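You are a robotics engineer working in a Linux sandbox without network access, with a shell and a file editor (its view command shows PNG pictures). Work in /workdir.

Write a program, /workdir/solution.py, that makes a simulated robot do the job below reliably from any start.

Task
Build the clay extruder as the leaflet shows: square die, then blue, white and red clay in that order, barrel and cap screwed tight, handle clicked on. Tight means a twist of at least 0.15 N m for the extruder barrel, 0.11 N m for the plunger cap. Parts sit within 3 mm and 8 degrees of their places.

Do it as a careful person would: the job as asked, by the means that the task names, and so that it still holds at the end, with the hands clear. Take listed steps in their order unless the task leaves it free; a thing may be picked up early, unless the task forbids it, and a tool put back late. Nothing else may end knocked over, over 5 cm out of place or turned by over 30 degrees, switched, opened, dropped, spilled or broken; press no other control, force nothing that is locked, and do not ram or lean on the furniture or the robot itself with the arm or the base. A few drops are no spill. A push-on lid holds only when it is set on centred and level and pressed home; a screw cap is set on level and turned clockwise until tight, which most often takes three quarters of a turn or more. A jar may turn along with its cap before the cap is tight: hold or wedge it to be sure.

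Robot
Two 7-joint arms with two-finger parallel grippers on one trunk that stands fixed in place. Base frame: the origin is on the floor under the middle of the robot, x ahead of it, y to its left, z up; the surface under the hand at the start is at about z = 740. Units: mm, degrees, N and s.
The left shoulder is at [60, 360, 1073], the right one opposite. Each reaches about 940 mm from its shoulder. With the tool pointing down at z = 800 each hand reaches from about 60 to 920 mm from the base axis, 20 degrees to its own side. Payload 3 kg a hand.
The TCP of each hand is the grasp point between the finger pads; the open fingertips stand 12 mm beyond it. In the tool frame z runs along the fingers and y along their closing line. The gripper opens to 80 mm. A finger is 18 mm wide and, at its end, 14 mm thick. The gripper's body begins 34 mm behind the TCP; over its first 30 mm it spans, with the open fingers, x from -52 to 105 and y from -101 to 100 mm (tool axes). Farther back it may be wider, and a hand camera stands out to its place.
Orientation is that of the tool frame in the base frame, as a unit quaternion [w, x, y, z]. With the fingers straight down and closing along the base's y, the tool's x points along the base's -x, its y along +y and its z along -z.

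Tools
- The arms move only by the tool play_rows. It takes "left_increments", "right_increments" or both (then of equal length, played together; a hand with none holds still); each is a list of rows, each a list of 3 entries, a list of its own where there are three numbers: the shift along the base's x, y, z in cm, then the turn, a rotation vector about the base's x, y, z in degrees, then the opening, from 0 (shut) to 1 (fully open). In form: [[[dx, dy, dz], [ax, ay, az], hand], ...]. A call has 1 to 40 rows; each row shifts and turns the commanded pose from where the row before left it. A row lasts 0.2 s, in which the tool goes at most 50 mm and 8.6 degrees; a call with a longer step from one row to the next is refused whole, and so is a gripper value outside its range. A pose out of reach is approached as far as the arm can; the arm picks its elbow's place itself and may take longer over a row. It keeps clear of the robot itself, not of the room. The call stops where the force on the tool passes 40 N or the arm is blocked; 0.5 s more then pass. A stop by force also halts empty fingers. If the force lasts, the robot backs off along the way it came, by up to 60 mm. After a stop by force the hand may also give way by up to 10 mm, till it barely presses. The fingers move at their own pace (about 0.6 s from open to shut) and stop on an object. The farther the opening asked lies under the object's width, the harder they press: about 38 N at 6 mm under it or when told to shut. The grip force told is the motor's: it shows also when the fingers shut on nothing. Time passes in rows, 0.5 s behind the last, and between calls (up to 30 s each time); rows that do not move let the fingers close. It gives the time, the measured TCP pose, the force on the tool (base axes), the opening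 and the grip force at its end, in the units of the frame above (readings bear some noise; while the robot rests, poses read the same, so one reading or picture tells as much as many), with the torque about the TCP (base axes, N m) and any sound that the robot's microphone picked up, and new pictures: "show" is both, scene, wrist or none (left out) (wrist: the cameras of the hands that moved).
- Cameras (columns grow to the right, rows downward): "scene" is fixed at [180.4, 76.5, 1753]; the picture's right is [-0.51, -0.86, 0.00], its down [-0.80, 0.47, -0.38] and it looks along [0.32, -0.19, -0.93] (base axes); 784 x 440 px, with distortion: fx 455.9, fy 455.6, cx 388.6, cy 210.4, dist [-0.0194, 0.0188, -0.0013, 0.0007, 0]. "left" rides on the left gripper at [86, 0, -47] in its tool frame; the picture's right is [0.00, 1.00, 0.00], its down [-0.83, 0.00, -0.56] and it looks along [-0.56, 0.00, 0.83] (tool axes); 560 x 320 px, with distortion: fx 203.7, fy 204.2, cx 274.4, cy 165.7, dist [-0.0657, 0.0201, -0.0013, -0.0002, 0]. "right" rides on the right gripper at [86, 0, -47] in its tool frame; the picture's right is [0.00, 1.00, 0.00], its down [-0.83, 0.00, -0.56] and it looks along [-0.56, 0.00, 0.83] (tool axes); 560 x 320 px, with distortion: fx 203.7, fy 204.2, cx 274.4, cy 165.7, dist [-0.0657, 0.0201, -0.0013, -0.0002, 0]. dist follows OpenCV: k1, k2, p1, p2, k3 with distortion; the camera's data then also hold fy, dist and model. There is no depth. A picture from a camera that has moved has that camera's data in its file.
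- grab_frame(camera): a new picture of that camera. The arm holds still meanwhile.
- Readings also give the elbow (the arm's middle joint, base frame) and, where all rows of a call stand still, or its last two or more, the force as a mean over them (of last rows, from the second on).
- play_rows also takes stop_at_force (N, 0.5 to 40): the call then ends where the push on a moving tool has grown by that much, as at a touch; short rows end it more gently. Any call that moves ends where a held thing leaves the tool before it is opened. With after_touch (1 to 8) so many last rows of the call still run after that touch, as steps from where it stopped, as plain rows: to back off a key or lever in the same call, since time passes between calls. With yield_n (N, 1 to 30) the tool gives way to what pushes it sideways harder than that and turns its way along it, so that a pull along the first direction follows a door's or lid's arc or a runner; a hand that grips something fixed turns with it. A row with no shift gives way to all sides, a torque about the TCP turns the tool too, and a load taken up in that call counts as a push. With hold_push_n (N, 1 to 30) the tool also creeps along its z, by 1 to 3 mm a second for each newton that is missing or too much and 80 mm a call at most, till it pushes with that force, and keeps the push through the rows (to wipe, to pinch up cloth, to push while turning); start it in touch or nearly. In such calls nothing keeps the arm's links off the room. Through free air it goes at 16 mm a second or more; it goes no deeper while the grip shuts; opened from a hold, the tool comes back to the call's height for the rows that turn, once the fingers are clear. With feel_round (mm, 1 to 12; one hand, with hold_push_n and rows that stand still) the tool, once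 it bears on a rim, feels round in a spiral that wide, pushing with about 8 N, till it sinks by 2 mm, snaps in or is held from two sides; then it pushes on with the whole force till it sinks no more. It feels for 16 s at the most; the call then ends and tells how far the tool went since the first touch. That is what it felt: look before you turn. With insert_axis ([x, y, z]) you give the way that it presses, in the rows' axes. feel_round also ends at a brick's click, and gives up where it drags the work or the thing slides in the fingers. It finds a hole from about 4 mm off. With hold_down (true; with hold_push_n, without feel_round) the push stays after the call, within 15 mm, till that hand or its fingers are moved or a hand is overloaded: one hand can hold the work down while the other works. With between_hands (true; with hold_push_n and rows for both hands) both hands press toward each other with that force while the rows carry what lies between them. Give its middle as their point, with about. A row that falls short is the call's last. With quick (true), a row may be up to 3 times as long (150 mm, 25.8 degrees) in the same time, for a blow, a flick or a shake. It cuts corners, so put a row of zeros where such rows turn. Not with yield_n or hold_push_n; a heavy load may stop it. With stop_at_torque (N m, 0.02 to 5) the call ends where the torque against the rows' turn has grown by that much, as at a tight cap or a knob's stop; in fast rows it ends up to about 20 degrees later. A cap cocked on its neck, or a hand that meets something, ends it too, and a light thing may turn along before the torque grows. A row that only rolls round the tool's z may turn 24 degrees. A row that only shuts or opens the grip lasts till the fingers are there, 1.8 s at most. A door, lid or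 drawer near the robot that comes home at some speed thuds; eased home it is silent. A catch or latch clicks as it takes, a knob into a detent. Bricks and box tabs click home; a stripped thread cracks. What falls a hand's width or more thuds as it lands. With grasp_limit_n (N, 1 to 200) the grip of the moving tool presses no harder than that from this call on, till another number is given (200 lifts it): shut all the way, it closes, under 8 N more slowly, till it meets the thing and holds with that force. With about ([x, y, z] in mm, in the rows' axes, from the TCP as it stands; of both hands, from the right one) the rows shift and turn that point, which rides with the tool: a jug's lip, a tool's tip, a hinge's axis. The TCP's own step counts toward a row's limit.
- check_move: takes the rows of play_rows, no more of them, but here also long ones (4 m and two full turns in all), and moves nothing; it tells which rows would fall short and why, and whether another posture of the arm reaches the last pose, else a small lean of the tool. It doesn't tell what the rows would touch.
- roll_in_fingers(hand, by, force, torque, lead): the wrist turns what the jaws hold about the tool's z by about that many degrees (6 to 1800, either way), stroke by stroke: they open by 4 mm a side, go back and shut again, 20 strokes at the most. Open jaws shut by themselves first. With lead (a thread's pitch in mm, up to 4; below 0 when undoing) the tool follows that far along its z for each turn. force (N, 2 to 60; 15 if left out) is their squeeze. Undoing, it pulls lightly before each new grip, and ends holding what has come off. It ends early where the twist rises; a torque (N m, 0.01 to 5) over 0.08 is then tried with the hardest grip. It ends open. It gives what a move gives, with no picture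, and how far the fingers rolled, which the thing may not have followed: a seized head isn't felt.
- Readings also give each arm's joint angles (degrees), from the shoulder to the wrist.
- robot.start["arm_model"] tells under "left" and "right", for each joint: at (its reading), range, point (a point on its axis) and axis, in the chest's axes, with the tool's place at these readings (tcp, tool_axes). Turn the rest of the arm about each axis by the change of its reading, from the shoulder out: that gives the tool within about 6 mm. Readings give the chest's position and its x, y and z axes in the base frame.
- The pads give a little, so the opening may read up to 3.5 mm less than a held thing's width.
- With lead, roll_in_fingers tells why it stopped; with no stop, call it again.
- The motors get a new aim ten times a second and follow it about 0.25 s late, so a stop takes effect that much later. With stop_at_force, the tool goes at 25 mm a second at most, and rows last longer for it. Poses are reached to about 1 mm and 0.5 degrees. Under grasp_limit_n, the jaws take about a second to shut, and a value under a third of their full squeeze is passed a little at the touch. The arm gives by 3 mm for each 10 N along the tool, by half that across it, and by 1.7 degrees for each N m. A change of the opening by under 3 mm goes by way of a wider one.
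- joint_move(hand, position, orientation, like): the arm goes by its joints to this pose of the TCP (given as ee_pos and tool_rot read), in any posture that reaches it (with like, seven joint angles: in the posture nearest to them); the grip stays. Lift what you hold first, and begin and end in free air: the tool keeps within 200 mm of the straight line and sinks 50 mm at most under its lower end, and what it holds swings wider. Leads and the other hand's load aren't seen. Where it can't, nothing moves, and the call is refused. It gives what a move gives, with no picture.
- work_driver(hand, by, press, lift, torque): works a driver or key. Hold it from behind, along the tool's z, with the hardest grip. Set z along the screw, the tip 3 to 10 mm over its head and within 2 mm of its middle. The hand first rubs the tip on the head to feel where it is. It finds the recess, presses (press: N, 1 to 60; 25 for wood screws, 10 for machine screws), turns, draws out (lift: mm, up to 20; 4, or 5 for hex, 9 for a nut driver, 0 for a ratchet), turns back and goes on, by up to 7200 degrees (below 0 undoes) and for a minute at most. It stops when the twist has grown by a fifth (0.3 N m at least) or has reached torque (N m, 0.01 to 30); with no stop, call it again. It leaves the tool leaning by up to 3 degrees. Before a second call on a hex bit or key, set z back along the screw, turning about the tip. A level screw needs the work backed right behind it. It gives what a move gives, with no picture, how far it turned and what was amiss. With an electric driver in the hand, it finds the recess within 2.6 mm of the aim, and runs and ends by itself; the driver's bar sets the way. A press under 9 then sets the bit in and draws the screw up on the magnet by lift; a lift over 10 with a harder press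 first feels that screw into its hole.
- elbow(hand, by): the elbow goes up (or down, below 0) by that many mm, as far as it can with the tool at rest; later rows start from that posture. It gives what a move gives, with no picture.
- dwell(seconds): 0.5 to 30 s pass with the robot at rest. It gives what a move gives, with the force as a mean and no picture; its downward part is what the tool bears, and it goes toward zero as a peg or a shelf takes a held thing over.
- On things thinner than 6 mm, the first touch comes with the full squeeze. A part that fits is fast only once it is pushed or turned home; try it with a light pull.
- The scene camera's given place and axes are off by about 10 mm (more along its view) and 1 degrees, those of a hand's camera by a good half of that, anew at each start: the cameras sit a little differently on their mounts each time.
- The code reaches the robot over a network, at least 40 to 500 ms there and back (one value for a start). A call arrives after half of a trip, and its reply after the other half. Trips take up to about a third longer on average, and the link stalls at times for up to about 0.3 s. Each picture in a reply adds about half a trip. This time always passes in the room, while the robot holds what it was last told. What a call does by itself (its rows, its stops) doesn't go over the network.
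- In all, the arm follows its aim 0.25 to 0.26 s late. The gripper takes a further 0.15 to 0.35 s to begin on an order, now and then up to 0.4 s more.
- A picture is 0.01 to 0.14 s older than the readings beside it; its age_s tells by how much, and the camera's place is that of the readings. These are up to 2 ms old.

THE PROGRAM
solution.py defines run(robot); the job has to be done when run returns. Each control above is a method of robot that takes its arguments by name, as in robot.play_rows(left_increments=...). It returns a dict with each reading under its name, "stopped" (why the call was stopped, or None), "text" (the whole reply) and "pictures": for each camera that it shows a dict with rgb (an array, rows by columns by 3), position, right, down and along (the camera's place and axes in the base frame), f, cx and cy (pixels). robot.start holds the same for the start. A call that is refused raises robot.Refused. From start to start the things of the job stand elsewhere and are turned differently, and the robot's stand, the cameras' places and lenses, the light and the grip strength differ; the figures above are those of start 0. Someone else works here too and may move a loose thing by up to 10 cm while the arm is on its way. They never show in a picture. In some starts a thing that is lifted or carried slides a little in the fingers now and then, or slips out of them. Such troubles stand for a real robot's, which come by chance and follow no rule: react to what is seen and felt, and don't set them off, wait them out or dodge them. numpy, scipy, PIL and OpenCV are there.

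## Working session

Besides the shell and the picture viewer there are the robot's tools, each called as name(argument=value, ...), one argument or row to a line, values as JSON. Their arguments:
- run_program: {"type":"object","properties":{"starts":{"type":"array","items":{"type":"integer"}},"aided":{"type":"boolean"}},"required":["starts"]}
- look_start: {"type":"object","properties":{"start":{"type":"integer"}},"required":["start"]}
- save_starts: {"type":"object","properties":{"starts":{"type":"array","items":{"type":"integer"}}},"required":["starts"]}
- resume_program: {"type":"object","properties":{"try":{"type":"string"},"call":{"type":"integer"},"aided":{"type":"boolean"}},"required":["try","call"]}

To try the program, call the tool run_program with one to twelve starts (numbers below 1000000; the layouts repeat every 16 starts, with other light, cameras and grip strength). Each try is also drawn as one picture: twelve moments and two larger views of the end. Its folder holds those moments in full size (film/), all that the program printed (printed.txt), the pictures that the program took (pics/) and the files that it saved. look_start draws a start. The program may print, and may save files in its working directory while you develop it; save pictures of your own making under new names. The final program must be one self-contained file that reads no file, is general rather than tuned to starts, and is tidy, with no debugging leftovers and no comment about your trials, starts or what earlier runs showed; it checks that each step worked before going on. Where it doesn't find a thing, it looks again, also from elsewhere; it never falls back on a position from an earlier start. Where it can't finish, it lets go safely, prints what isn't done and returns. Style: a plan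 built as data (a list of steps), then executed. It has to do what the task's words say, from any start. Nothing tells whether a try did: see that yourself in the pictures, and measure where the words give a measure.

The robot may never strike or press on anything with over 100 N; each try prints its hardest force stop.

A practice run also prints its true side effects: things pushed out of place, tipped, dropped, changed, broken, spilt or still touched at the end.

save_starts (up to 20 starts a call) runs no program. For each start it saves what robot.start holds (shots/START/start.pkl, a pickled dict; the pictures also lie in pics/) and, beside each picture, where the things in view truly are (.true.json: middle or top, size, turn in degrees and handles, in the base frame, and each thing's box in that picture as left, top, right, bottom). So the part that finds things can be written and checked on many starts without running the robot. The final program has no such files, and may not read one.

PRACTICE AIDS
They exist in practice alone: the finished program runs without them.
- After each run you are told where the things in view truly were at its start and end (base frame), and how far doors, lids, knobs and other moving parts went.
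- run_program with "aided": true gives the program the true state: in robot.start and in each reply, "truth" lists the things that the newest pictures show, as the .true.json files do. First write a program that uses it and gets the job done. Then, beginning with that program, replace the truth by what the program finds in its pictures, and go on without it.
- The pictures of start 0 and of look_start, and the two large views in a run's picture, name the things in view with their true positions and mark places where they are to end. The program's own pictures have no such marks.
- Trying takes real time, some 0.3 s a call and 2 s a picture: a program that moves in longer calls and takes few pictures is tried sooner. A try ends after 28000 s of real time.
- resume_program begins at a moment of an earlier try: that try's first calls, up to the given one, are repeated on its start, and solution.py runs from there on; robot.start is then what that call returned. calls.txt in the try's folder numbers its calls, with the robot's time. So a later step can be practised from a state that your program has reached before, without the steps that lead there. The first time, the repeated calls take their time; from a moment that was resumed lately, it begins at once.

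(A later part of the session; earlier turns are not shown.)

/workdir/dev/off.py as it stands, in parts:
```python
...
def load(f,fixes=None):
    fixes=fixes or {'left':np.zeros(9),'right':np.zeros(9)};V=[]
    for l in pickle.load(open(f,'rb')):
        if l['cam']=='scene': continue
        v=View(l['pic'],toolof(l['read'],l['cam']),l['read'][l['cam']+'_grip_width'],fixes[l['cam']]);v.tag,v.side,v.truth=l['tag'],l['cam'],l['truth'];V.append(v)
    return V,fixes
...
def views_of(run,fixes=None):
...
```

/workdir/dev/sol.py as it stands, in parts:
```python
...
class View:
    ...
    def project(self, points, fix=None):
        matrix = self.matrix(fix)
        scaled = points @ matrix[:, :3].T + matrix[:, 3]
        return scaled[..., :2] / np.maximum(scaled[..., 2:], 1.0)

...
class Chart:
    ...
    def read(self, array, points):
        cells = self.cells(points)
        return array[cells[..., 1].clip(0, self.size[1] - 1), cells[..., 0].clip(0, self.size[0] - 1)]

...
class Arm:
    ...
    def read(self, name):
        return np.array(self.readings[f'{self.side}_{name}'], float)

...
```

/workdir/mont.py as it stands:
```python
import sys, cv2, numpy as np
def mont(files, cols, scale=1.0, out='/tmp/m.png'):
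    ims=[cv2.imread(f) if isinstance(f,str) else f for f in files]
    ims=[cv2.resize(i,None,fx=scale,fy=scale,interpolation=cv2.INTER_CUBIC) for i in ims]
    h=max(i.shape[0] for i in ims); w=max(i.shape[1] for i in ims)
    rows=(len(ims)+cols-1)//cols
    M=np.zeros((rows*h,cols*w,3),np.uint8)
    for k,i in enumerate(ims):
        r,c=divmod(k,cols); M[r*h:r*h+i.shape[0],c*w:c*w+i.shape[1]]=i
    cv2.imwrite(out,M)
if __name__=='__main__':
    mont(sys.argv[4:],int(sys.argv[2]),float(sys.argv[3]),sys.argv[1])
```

```bash
cd /workdir && grep -n '##' runs/018_start32/out.txt | cut -c1-200; ls runs/018_start32; ls /workdir; ls /workdir/dev
```

```text
1:## STEP find the stand and the parts
46:## STEP lay the square die in the cup
52:## examine square die [505.9 205.7 761. ] 0 0.81
58:## hover square die [ 0.2 -1.   0. ] 0.94
64:## way square die right 0.0 pitch 0 open 49.0
69:## held square die foot [ 0.  -0.3  1.3] turn [-0.1 -1.2 -0. ] 0.88
78:## feed square die False 2.4 of 2.3264771245141427 [-0.1 -0.3]
84:## die [-0.3  1.7 -0.4] 10 -6 0.4
85:## STEP clear the way
86:## STEP stand the barrel in the cup
93:## examine barrel [586.3 119.  802.4] 0 0.93
98:## hover barrel [-0.  -0.2 -0.6] 0.96
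104:## way barrel left 0.0 pitch 0 open 50.0
108:## held barrel foot [ 0.4  0.1 -0.6] turn [ 0.3 -0.9  0. ] 0.85
121:## feed barrel True 3.4 of 8.0 [-0.5  0.9]
123:## STEP screw the barrel down
134:## roll None 950.0 -4.5
136:## roll the twist at the wrist rose to the torque asked for 149.0 -4.0
138:## STEP drop in the blue clay
147:## examine blue clay [552.   21.8 750. ] 0 0.97
152:## hover blue clay [1.3 0.1 0.4] 0.99
158:## way blue clay right 1.5 pitch 0 open 43.0
162:## held blue clay foot [ 3.3 -1.1 -0.8] turn [ 1.1  7.8 -0.1] 0.83
169:## feed blue clay True 2.7 of 5.927417001889498 [ 0.7 -0.3]
174:## bore [-0.53 -0.66  1.01] 1.0
175:## STEP drop in the white clay
181:## examine white clay [ 670.4 -255.9  749.9] 0 0.75
185:## hover white clay [-0.6  1.2  0.8] 0.89
191:## way white clay right 2.0 pitch 8 open 43.0
195:## held white clay foot [ 3.1 -0.6 -1.1] turn [0.8 0.3 0.1] 0.6
210:## feed white clay False 6.0 of 4.977359398276746 [0.6 0.2]
215:## bore [-0.45 -0.15  0.29] 0.15
216:## STEP drop in the red clay
222:## examine red clay [394.6 -42.7 749.9] 0 0.86
226:## hover red clay [0.6 0.5 0.5] 0.98
232:## way red clay right 0.0 pitch 0 open 43.0
236:## held red clay foot [ 2.1 -1.9 -1.6] turn [0.8 0.5 0. ] 0.87
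242:## feed red clay True 0.2 of 5.689017555492019 [0.4 0.3]
244:## felt 7.4 [1.6 0.9]
249:## bore [-0.79  0.4   0.33] 0.34
250:## STEP set the cap on the barrel
257:## examine cap [ 611.4 -237.9  781.4] 0 0.97
261:## hover cap [ 0.5  0.6 -0.3] 0.97
267:## way cap right 0.0 pitch 0 open 34.5
271:## held cap foot [ 0.3 -0.4  0.6] turn [ 0.1 -0.3  0.2] 0.8
278:## feed cap True 6.2 of 9.5 [ 0.  -0.9]
280:## STEP screw the cap down
292:## roll None 920.0 -4.6
294:## roll the twist at the wrist rose to the torque asked for 22.0 -4.5
296:## STEP tighten the cap and the barrel
304:## tighten cap stopped in row 12 (right hand): the torque grew by the amount asked; the commanded pose is now the measured one [ 0.02 -0.03 -0.18] [0.6 0.5 0.8]
306:## STEP click the handle on
313:## examine handle [ 415.3 -227.7  749.8] 0 0.86
317:## hover handle [ 0.6 -0.3 -0.5] 0.99
323:## way handle right 1.0 pitch 0 open 44.0
327:## held handle foot [-0.1 -0.5  1.1] turn [-0.  -3.2  0.3] 0.61
343:## feed handle True 8.6 of 10.5 [ 0.6 -0.9]
345:## press None 958.3
348:## pull stopped in row 8 (right hand): the force on the tool changed by as much as was asked; the commanded pose now lies on the row's line, as far along as the tool got [ 2.6 -3.7 -0.2] 958.3
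calls.pkl
calls.txt
film
film.png
out.txt
pics
printed.txt
solution.py
dev
mont.py
pics
runs
shots
solution.py
src
start0
base.py
build.sh
e1.py
e10.py
e2.py
e3.py
e4.py
e5.py
e6.py
e7.py
e8.py
e9.py
m1.py
m2.py
m3.py
m4.py
m5.py
off.py
prep.py
sol.py
t1.py
t10.py
t11.py
t12.py
t13.py
t14.py
t15.py
t16.py
t17.py
t2.py
t3.py
t4.py
t5.py
t6.py
t7.py
t8.py
t9.py
wrap.py
x1.py
```

```bash
cd /workdir && grep -n 'PIC.*square\|PIC.*die' runs/018_start32/out.txt | cut -c1-200; grep -n 'PIC.*square' runs/018_start47/out.txt | cut -c1-200; ls runs; ls pics | head; cat runs/018_start32/printed.txt | head -20; python - <<'E'
import json
d=json.load(open('shots/0/pics/000_scene.true.json'))
for t in (d if isinstance(d,list) else d.get('things',d)): print(t)
E
```

```text
5:[4] PIC right [('square d', [506.0, 205.0, 761.0], -90.0, 0), ('clay slu', [552.0, 22.0, 750.0], -46.0, 0), ('clay slu', [671.0, -256.0, 750.0], -151.0, 0), ('clay slu', [395.0, -43.0, 750.0], -132.
68:[63] PIC right [('square d', [560.0, -80.0, 824.0], -91.0, 0)]
83:[76] PIC right [('square d', [560.0, -79.0, 785.0], -95.0, 0)]
4:[3] PIC right [('square d', [416.0, 197.0, 761.0], -97.0, 0), ('clay slu', [461.0, -457.0, 750.0], -116.0, 0), ('clay slu', [543.0, -199.0, 750.0], 44.0, 0), ('clay slu', [479.0, -287.0, 756.0], 91.
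68:[62] PIC left [('square d', [417.0, 197.0, 761.0], -100.0, 0)]
93:[84] PIC right [('square d', [560.0, -79.0, 821.0], -97.0, 0)]
98:[87] PIC right [('square d', [600.0, -279.0, 765.0], -97.0, 0)]
113:[100] PIC right [('square d', [599.0, -277.0, 743.0], -97.0, 0)]
129:[113] PIC right [('square d', [560.0, -80.0, 824.0], -91.0, 0)]
140:[122] PIC right [('square d', [560.0, -80.0, 785.0], -91.0, 0)]
294:[254] PIC right [('square d', [560.0, -80.0, 785.0], -92.0, 0), ('clay slu', [547.0, -483.0, 750.0], -118.0, 0), ('extruder', [560.0, -80.0, 840.0], -107.0, 0)]
002_start0
003_start0
004_start0
005_start0
006_start0
007_start0
007_start1
007_start2
007_start3
007_start4
007_start5
007_start6
007_start7
008_start0
009_start0
010_start0
011_start0
012_start7
013_start10
013_start7
014_start10
015_start10
016_start17
016_start18
016_start19
016_start22
016_start25
016_start27
016_start28
016_start31
017_start17
017_start19
017_start23
017_start25
018_start32
018_start47
calls 291 real 399 cpu 41
{'name': 'square die', 'centre': [506.0, 205.0, 761.0], 'size': [26.0, 26.0, 6.0], 'yaw': -90.0, 'tilt': 0, 'foot_top_z': [758.0, 764.0], 'box': [250, 281, 262, 293]}
{'name': 'clay slug', 'centre': [552.0, 22.0, 750.0], 'size': [19.0, 19.0, 20.0], 'yaw': -46.0, 'tilt': 0, 'foot_top_z': [740.0, 760.0], 'box': [317, 226, 326, 237]}
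{'name': 'clay slug', 'centre': [671.0, -256.0, 750.0], 'size': [19.0, 19.0, 20.0], 'yaw': -151.0, 'tilt': 0, 'foot_top_z': [740.0, 760.0], 'box': [394, 136, 401, 146]}
{'name': 'clay slug', 'centre': [395.0, -43.0, 750.0], 'size': [19.0, 19.0, 20.0], 'yaw': -132.0, 'tilt': 0, 'foot_top_z': [740.0, 760.0], 'box': [375, 269, 384, 280]}
{'name': 'extruder barrel', 'centre': [586.0, 119.0, 802.0], 'size': [26.0, 25.0, 105.0], 'yaw': -90.0, 'tilt': 0, 'foot_top_z': [750.0, 855.0], 'box': [260, 218, 283, 245]}
{'name': 'plunger cap', 'centre': [612.0, -238.0, 781.0], 'size': [36.0, 36.0, 83.0], 'yaw': -78.0, 'tilt': 0, 'foot_top_z': [740.0, 823.0], 'box': [396, 146, 411, 171]}
{'name': 'tee handle', 'centre': [416.0, -228.0, 750.0], 'size': [70.0, 20.0, 20.0], 'yaw': -84.0, 'tilt': 0, 'foot_top_z': [740.0, 760.0], 'box': [431, 218, 456, 237]}
{'name': 'small tile', 'centre': [525.0, -300.0, 743.0], 'size': [190.0, 75.0, 6.0], 'yaw': -90.0, 'tilt': 0, 'foot_top_z': [740.0, 746.0], 'box': [402, 152, 482, 210]}
{'name': 'die board', 'centre': [546.0, 149.0, 755.0], 'size': [170.0, 150.0, 30.0], 'yaw': -90.0, 'tilt': 0, 'foot_top_z': [740.0, 770.0], 'box': [226, 217, 322, 308]}
{'name': 'triangle die', 'centre': [506.0, 148.0, 761.0], 'size': [26.0, 26.0, 6.0], 'yaw': -90.0, 'tilt': 0, 'foot_top_z': [758.0, 764.0], 'box': [274, 268, 286, 280]}
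{'name': 'round die', 'centre': [506.0, 91.0, 761.0], 'size': [26.0, 26.0, 6.0], 'yaw': -90.0, 'tilt': 0, 'foot_top_z': [758.0, 764.0], 'box': [297, 256, 308, 267]}
{'name': 'leaf rod', 'centre': [525.0, 288.0, 763.0], 'size': [27.0, 18.0, 34.0], 'yaw': -103.0, 'tilt': 0, 'foot_top_z': [746.0, 780.0], 'box': [209, 294, 226, 305]}
{'name': 'leaf rod', 'centre': [600.0, 347.0, 763.0], 'size': [27.0, 18.0, 34.0], 'yaw': -91.0, 'tilt': 0, 'foot_top_z': [746.0, 780.0], 'box': [171, 277, 188, 288]}
{'name': 'leaf rod', 'centre': [525.0, 347.0, 763.0], 'size': [27.0, 18.0, 34.0], 'yaw': -80.0, 'tilt': 0, 'foot_top_z': [746.0, 780.0], 'box': [184, 306, 201, 318]}
{'name': 'filler rod', 'centre': [605.0, 406.0, 763.0], 'size': [14.0, 45.0, 34.0], 'yaw': -90.0, 'tilt': 0, 'foot_top_z': [746.0, 780.0], 'box': [154, 291, 163, 302]}
{'name': 'filler rod', 'centre': [525.0, 406.0, 763.0], 'size': [14.0, 45.0, 34.0], 'yaw': -97.0, 'tilt': 0, 'foot_top_z': [746.0, 780.0], 'box': [159, 314, 175, 335]}
```

View /workdir/runs/018_start32/film.png

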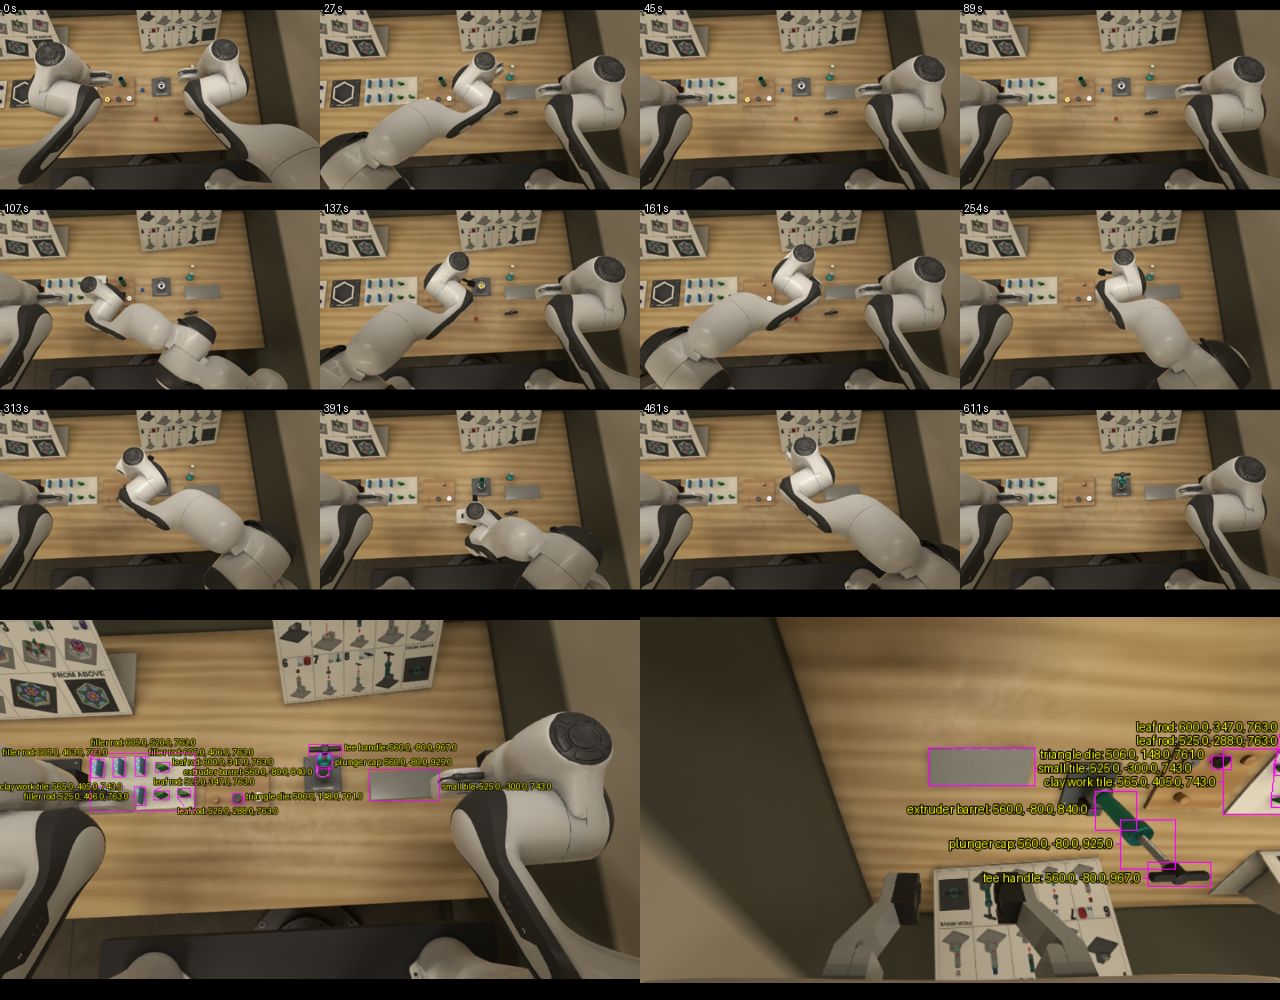

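```bash
cd /workdir; ls pics runs/002_start0 runs/002_start0/pics runs/003_start0/pics 2>/dev/null | head -70; ls /tmp/*.png /tmp/*.pkl 2>/dev/null | head -30
```

```text
pics:

runs/002_start0:
calls.txt
film.png
log.pkl
printed.txt
solution.py
/tmp/a.png
/tmp/b.png
/tmp/cal.pkl
/tmp/ims.pkl
/tmp/m.png
/tmp/w_013_start7.pkl
/tmp/w_015_start10.pkl
/tmp/w_016_start17.pkl
/tmp/w_016_start18.pkl
/tmp/w_016_start19.pkl
/tmp/w_016_start22.pkl
/tmp/w_016_start25.pkl
/tmp/w_016_start27.pkl
/tmp/w_016_start28.pkl
/tmp/w_016_start31.pkl
```

```bash
cd /workdir/dev && python - <<'E'
import pickle,cv2,numpy as np
L=pickle.load(open('../runs/002_start0/log.pkl','rb'))
print(type(L),len(L))
from mont import mont
E
cd /workdir && python - <<'E'
import pickle,cv2,numpy as np
from mont import mont
L=pickle.load(open('runs/002_start0/log.pkl','rb'))
print([ (l.get('tag'),l.get('cam')) for l in L])
ims=[np.asarray(l['pic']['rgb'])[...,::-1].copy() for l in L if l['cam']!='scene']
for i,im in enumerate(ims): cv2.putText(im,str(i),(5,25),0,.9,(255,255,0),2)
mont(ims,4,.55)
E
```

```text
<class 'list'> 20
[('stand', 'right'), ('stand', 'right'), ('stand', 'right'), ('stand', 'right'), ('stand', 'right'), ('stand', 'right'), ('standtop', 'right'), ('cap', 'right'), ('cap', 'right'), ('handle', 'right'), ('leaflet', 'right'), ('leaflet', 'right'), ('leaflet', 'right'), ('leaflet', 'right'), ('leaflet', 'right'), ('leaflet', 'right'), ('barrel', 'left'), ('barreltop', 'left'), ('dies', 'left'), ('dies', 'left')]
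```

View /tmp/m.png

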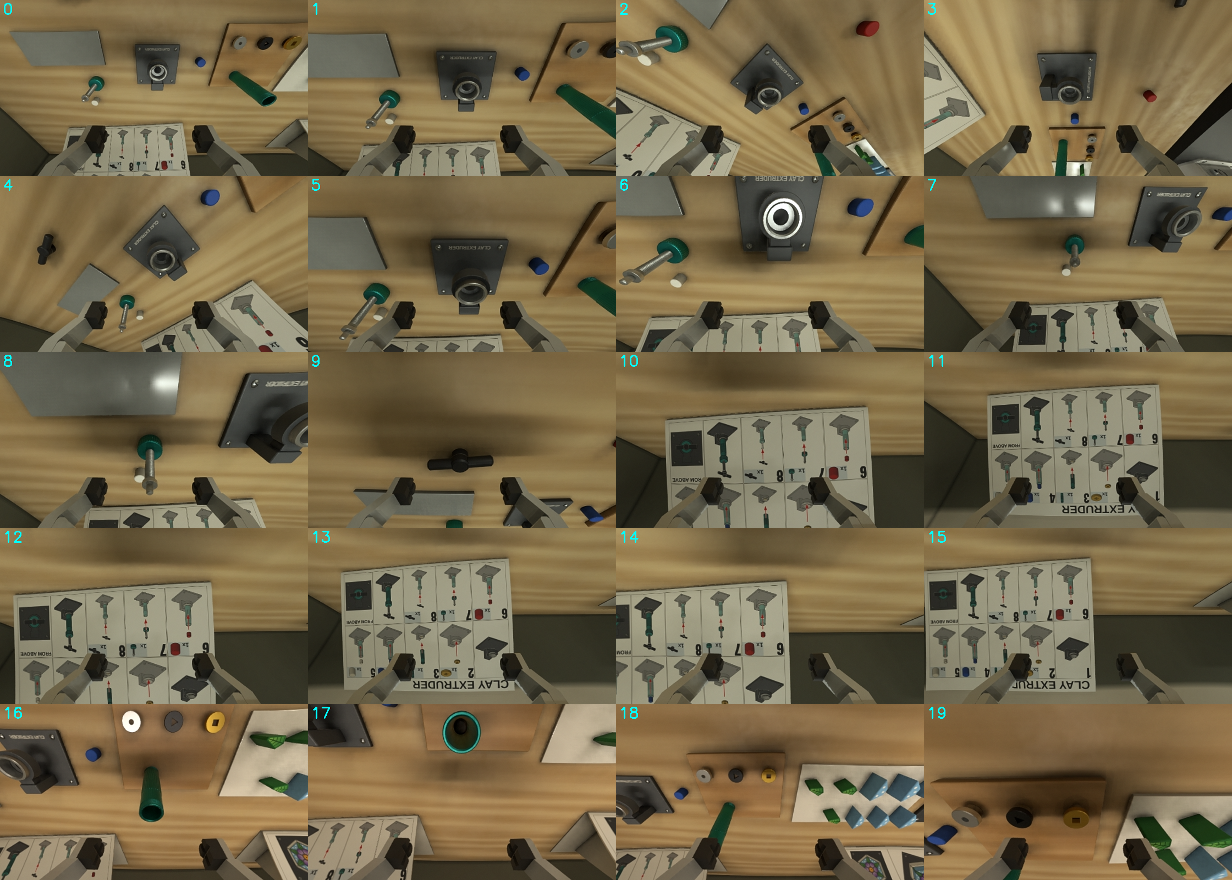

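```bash
cd /workdir/dev && cat > t18.py <<'E'
from off import *
ims=[]
for run,ns in (('018_start32',None),('018_start47',None)):
    L,V,fx=views_of(run)
    txt=open(f'/workdir/runs/{run}/out.txt').read().split('\n')
    ns=[int(txt[i-1][1:].split(']')[0]) for i,l in enumerate(txt) if l.startswith(('## die','## bore'))]
    for v in V:
        if v.n in ns:
            z=796 if 'die' in v.tag else 893
            c=v.project(np.array([560,-80,z]))
            ims.append(cv2.resize(cv2.getRectSubPix(v.rgb[...,::-1].astype('u1'),(90,90),tuple(map(float,c))),None,fx=3.4,fy=3.4,interpolation=cv2.INTER_CUBIC));cv2.putText(ims[-1],str(v.n),(5,20),0,.6,(255,255,255))
mont(ims,4,1)
E
python t18.py; grep -n 'PIC' ../runs/018_start32/out.txt | tail -12 | cut -c1-260
```

```text
221:[188] PIC right []
225:[191] PIC right []
235:[199] PIC right [('clay slu', [561.0, -79.0, 930.0], -131.0, 0)]
248:[209] PIC right [('clay slu', [560.0, -81.0, 838.0], -128.0, 0)]
254:[213] PIC right []
256:[215] PIC right []
260:[218] PIC right []
270:[226] PIC right [('plunger ', [560.0, -79.0, 960.0], -76.0, 0)]
310:[258] PIC right [('extruder', [560.0, -80.0, 840.0], -108.0, 0), ('plunger ', [560.0, -80.0, 925.0], -76.0, 0)]
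312:[260] PIC right []
316:[263] PIC right []
326:[271] PIC right [('tee hand', [560.0, -79.0, 1000.0], -90.0, 0)]
```

View /tmp/m.png

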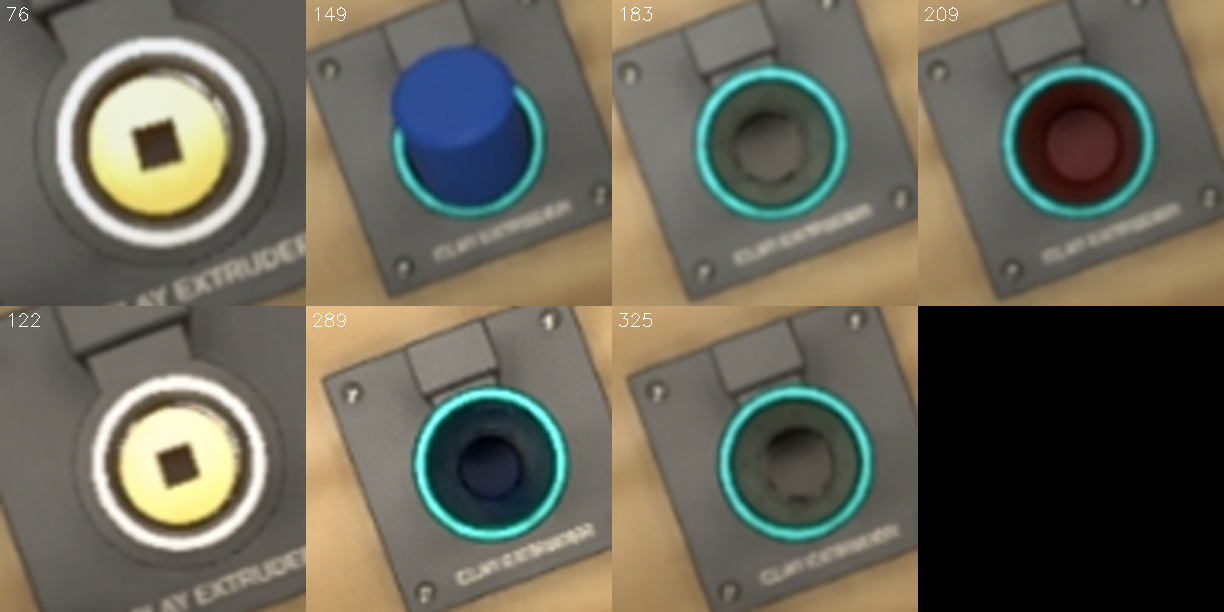

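```bash
cd /workdir && sed -n '59,63p;223,228p' runs/018_start47/out.txt | cut -c1-330; sed -n '336,350p' runs/018_start32/out.txt | cut -c1-300; sed -n '128,137p' runs/018_start32/out.txt | cut -c1-300
```

```text
[55] 101s play r 1 {'stop_at_force': 4} [415.9, 196.7, 772.0] F [0.9, 0.0, 0.3] Tz -0.03 w 48.9 E -124 
[56] 103s play r 3 {'grasp_limit_n': 200} [415.8, 196.3, 771.7] F [-0.8, 0.3, -0.9] Tz -0.02 w 24.0 E -124 
[57] 104s play r 6 {'stop_at_force': 15} [415.5, 196.7, 801.8] F [0.0, 0.6, 0.6] Tz 0.01 w 0.0 E -132 
## TROUBLE the square die slipped out of the fingers
[58] 106s play r 3 {'grasp_limit_n': 200} [416.1, 196.7, 802.1] F [0.2, 0.1, 0.2] Tz 0.03 w 17.2 E -132 
[195] 296s play r 3 {'grasp_limit_n': 200} [484.6, 100.6, 840.4] F [0.3, -0.6, -0.3] Tz 0.0 w 25.4 E -188 
[196] 298s play r 6 {'stop_at_force': 15} [485.1, 100.2, 870.3] F [0.0, 1.5, -1.2] Tz 0.01 w 25.0 E -200 
## way barrel right 0.0 pitch 0 open 50.0
[197] 299s play r 1  [485.0, 100.6, 885.0] F [0.7, -0.2, -0.9] Tz -0.01 w 0.0 E -208 
## TROUBLE the barrel slipped out of the fingers
[198] 300s play r 3 {'grasp_limit_n': 200} [484.9, 100.8, 884.9] F [0.0, 0.7, -0.7] Tz -0.01 w 17.3 E -207 
[280] 596s play r 1  [559.5, -78.3, 990.4] F [0.4, 0.4, 0.0] Tz 0.0 w 19.1 E -291 
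[281] 597s play r 1 {'stop_at_force': 4} [559.0, -78.3, 988.4] F [-0.3, -0.8, 0.1] Tz 0.0 w 19.1 E -289 
[282] 598s play r 1 {'stop_at_force': 4} [559.2, -78.3, 985.8] F [-0.1, 0.1, -0.1] Tz 0.01 w 19.1 E -291 
[283] 599s play r 1 {'stop_at_force': 4} [559.5, -78.3, 983.0] F [0.5, -0.2, -0.3] Tz -0.01 w 19.1 E -288 
[284] 600s play r 1 {'stop_at_force': 4} [559.6, -78.6, 981.0] F [1.1, -0.5, 0.4] Tz 0.01 w 19.1 E -288 
[285] 601s play r 1 {'stop_at_force': 4} [559.1, -78.8, 979.1] F [1.1, -0.5, 1.5] Tz -0.03 w 19.1 E -288 
[286] 602s play r 1 {'stop_at_force': 4} [559.9, -79.4, 977.7] F [1.1, -2.0, -0.3] Tz 0.06 w 19.2 E -290 {'stopped': "stopped in row 1 (right hand): the force on the tool changed by as much as was asked; the commanded pose now lies on the row's line, as far along as the tool got", 'heard': 'snap', '
## feed handle True 8.6 of 10.5 [ 0.6 -0.9]
[287] 603s play r 4 {'hold_push_n': 12, 'insert_axis': [0, 0, -1]} [559.9, -79.3, 977.7] F [0.0, -4.8, 11.9] Tz 0.0 w 19.1 E -290 
## press None 958.3
[288] 604s play r 1  [559.8, -79.3, 977.7] F [0.8, -4.1, 7.0] Tz 0.0 w 19.1 E -290 
[289] 606s play r 8 {'stop_at_force': 4} [559.7, -79.4, 977.7] F [2.6, -3.7, -0.2] Tz 0.03 w 19.1 E -290 {'stopped': "stopped in row 8 (right hand): the force on the tool changed by as much as was asked; the commanded pose now lies on the row's line, as far along as the tool got", 'stopped in row 8 
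## pull stopped in row 8 (right hand): the force on the tool changed by as much as was asked; the commanded pose now lies on the row's line, as far along as the tool got [ 2.6 -3.7 -0.2] 958.3
[290] 608s play r 3 {'grasp_limit_n': 200} [559.8, -79.5, 977.7] F [0.0, 0.2, -0.8] Tz -0.04 w 35.8 E -290 
[291] 611s join r 0  [429.8, -349.9, 1080.3] F [-0.2, -0.8, 0.6] Tz 0.02 w 35.8 E -363 
[112] 185s play r 9 {'stop_at_force': 6} [560.2, -80.6, 885.2] F [-0.4, 1.1, 0.9] Tz 0.01 w 42.9 E -270 
[113] 186s play r 1 {'stop_at_force': 4} [559.7, -79.7, 882.6] F [-0.1, -0.5, -0.3] Tz -0.01 w 42.9 E -273 
[114] 186s play r 1 {'stop_at_force': 4} [559.8, -79.5, 881.4] F [0.5, 0.3, 0.1] Tz -0.01 w 42.9 E -269 
[115] 188s play r 3 {'grasp_limit_n': 200} [559.9, -79.5, 881.4] F [0.9, 0.3, 0.4] Tz -0.01 w 25.7 E -269 
[116] 191s play r 12 {'hold_push_n': 6, 'stop_at_torque': 0.22} [560.2, -80.5, 880.9] F [-0.3, -3.3, 7.2] Tz -0.02 w 25.6 E -236 
[117] 254s roll r 0 {'by': 1200, 'force': 15, 'torque': 0.22, 'lead': 1.5} [559.7, -80.5, 876.9] F [-0.5, 0.4, -0.4] Tz 0.03 w 39.5 E -206 {'fingers rolled': 950.0, 'strokes': 6}
## roll None 950.0 -4.5
[118] 282s roll r 0 {'by': 1200, 'force': 15, 'torque': 0.22, 'lead': 1.5} [558.8, -79.0, 877.4] F [0.7, 0.3, 0.7] Tz 0.0 w 40.2 E -243 {'stopped': 'the twist at the wrist rose to the torque asked for', 'fingers rolled': 149.0, 'strokes': 3}
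## roll the twist at the wrist rose to the torque asked for 149.0 -4.0
[119] 283s play r 3 {'grasp_limit_n': 200} [558.8, -79.0, 877.4] F [-0.5, -0.4, 0.2] Tz -0.01 w 43.1 E -243 
```

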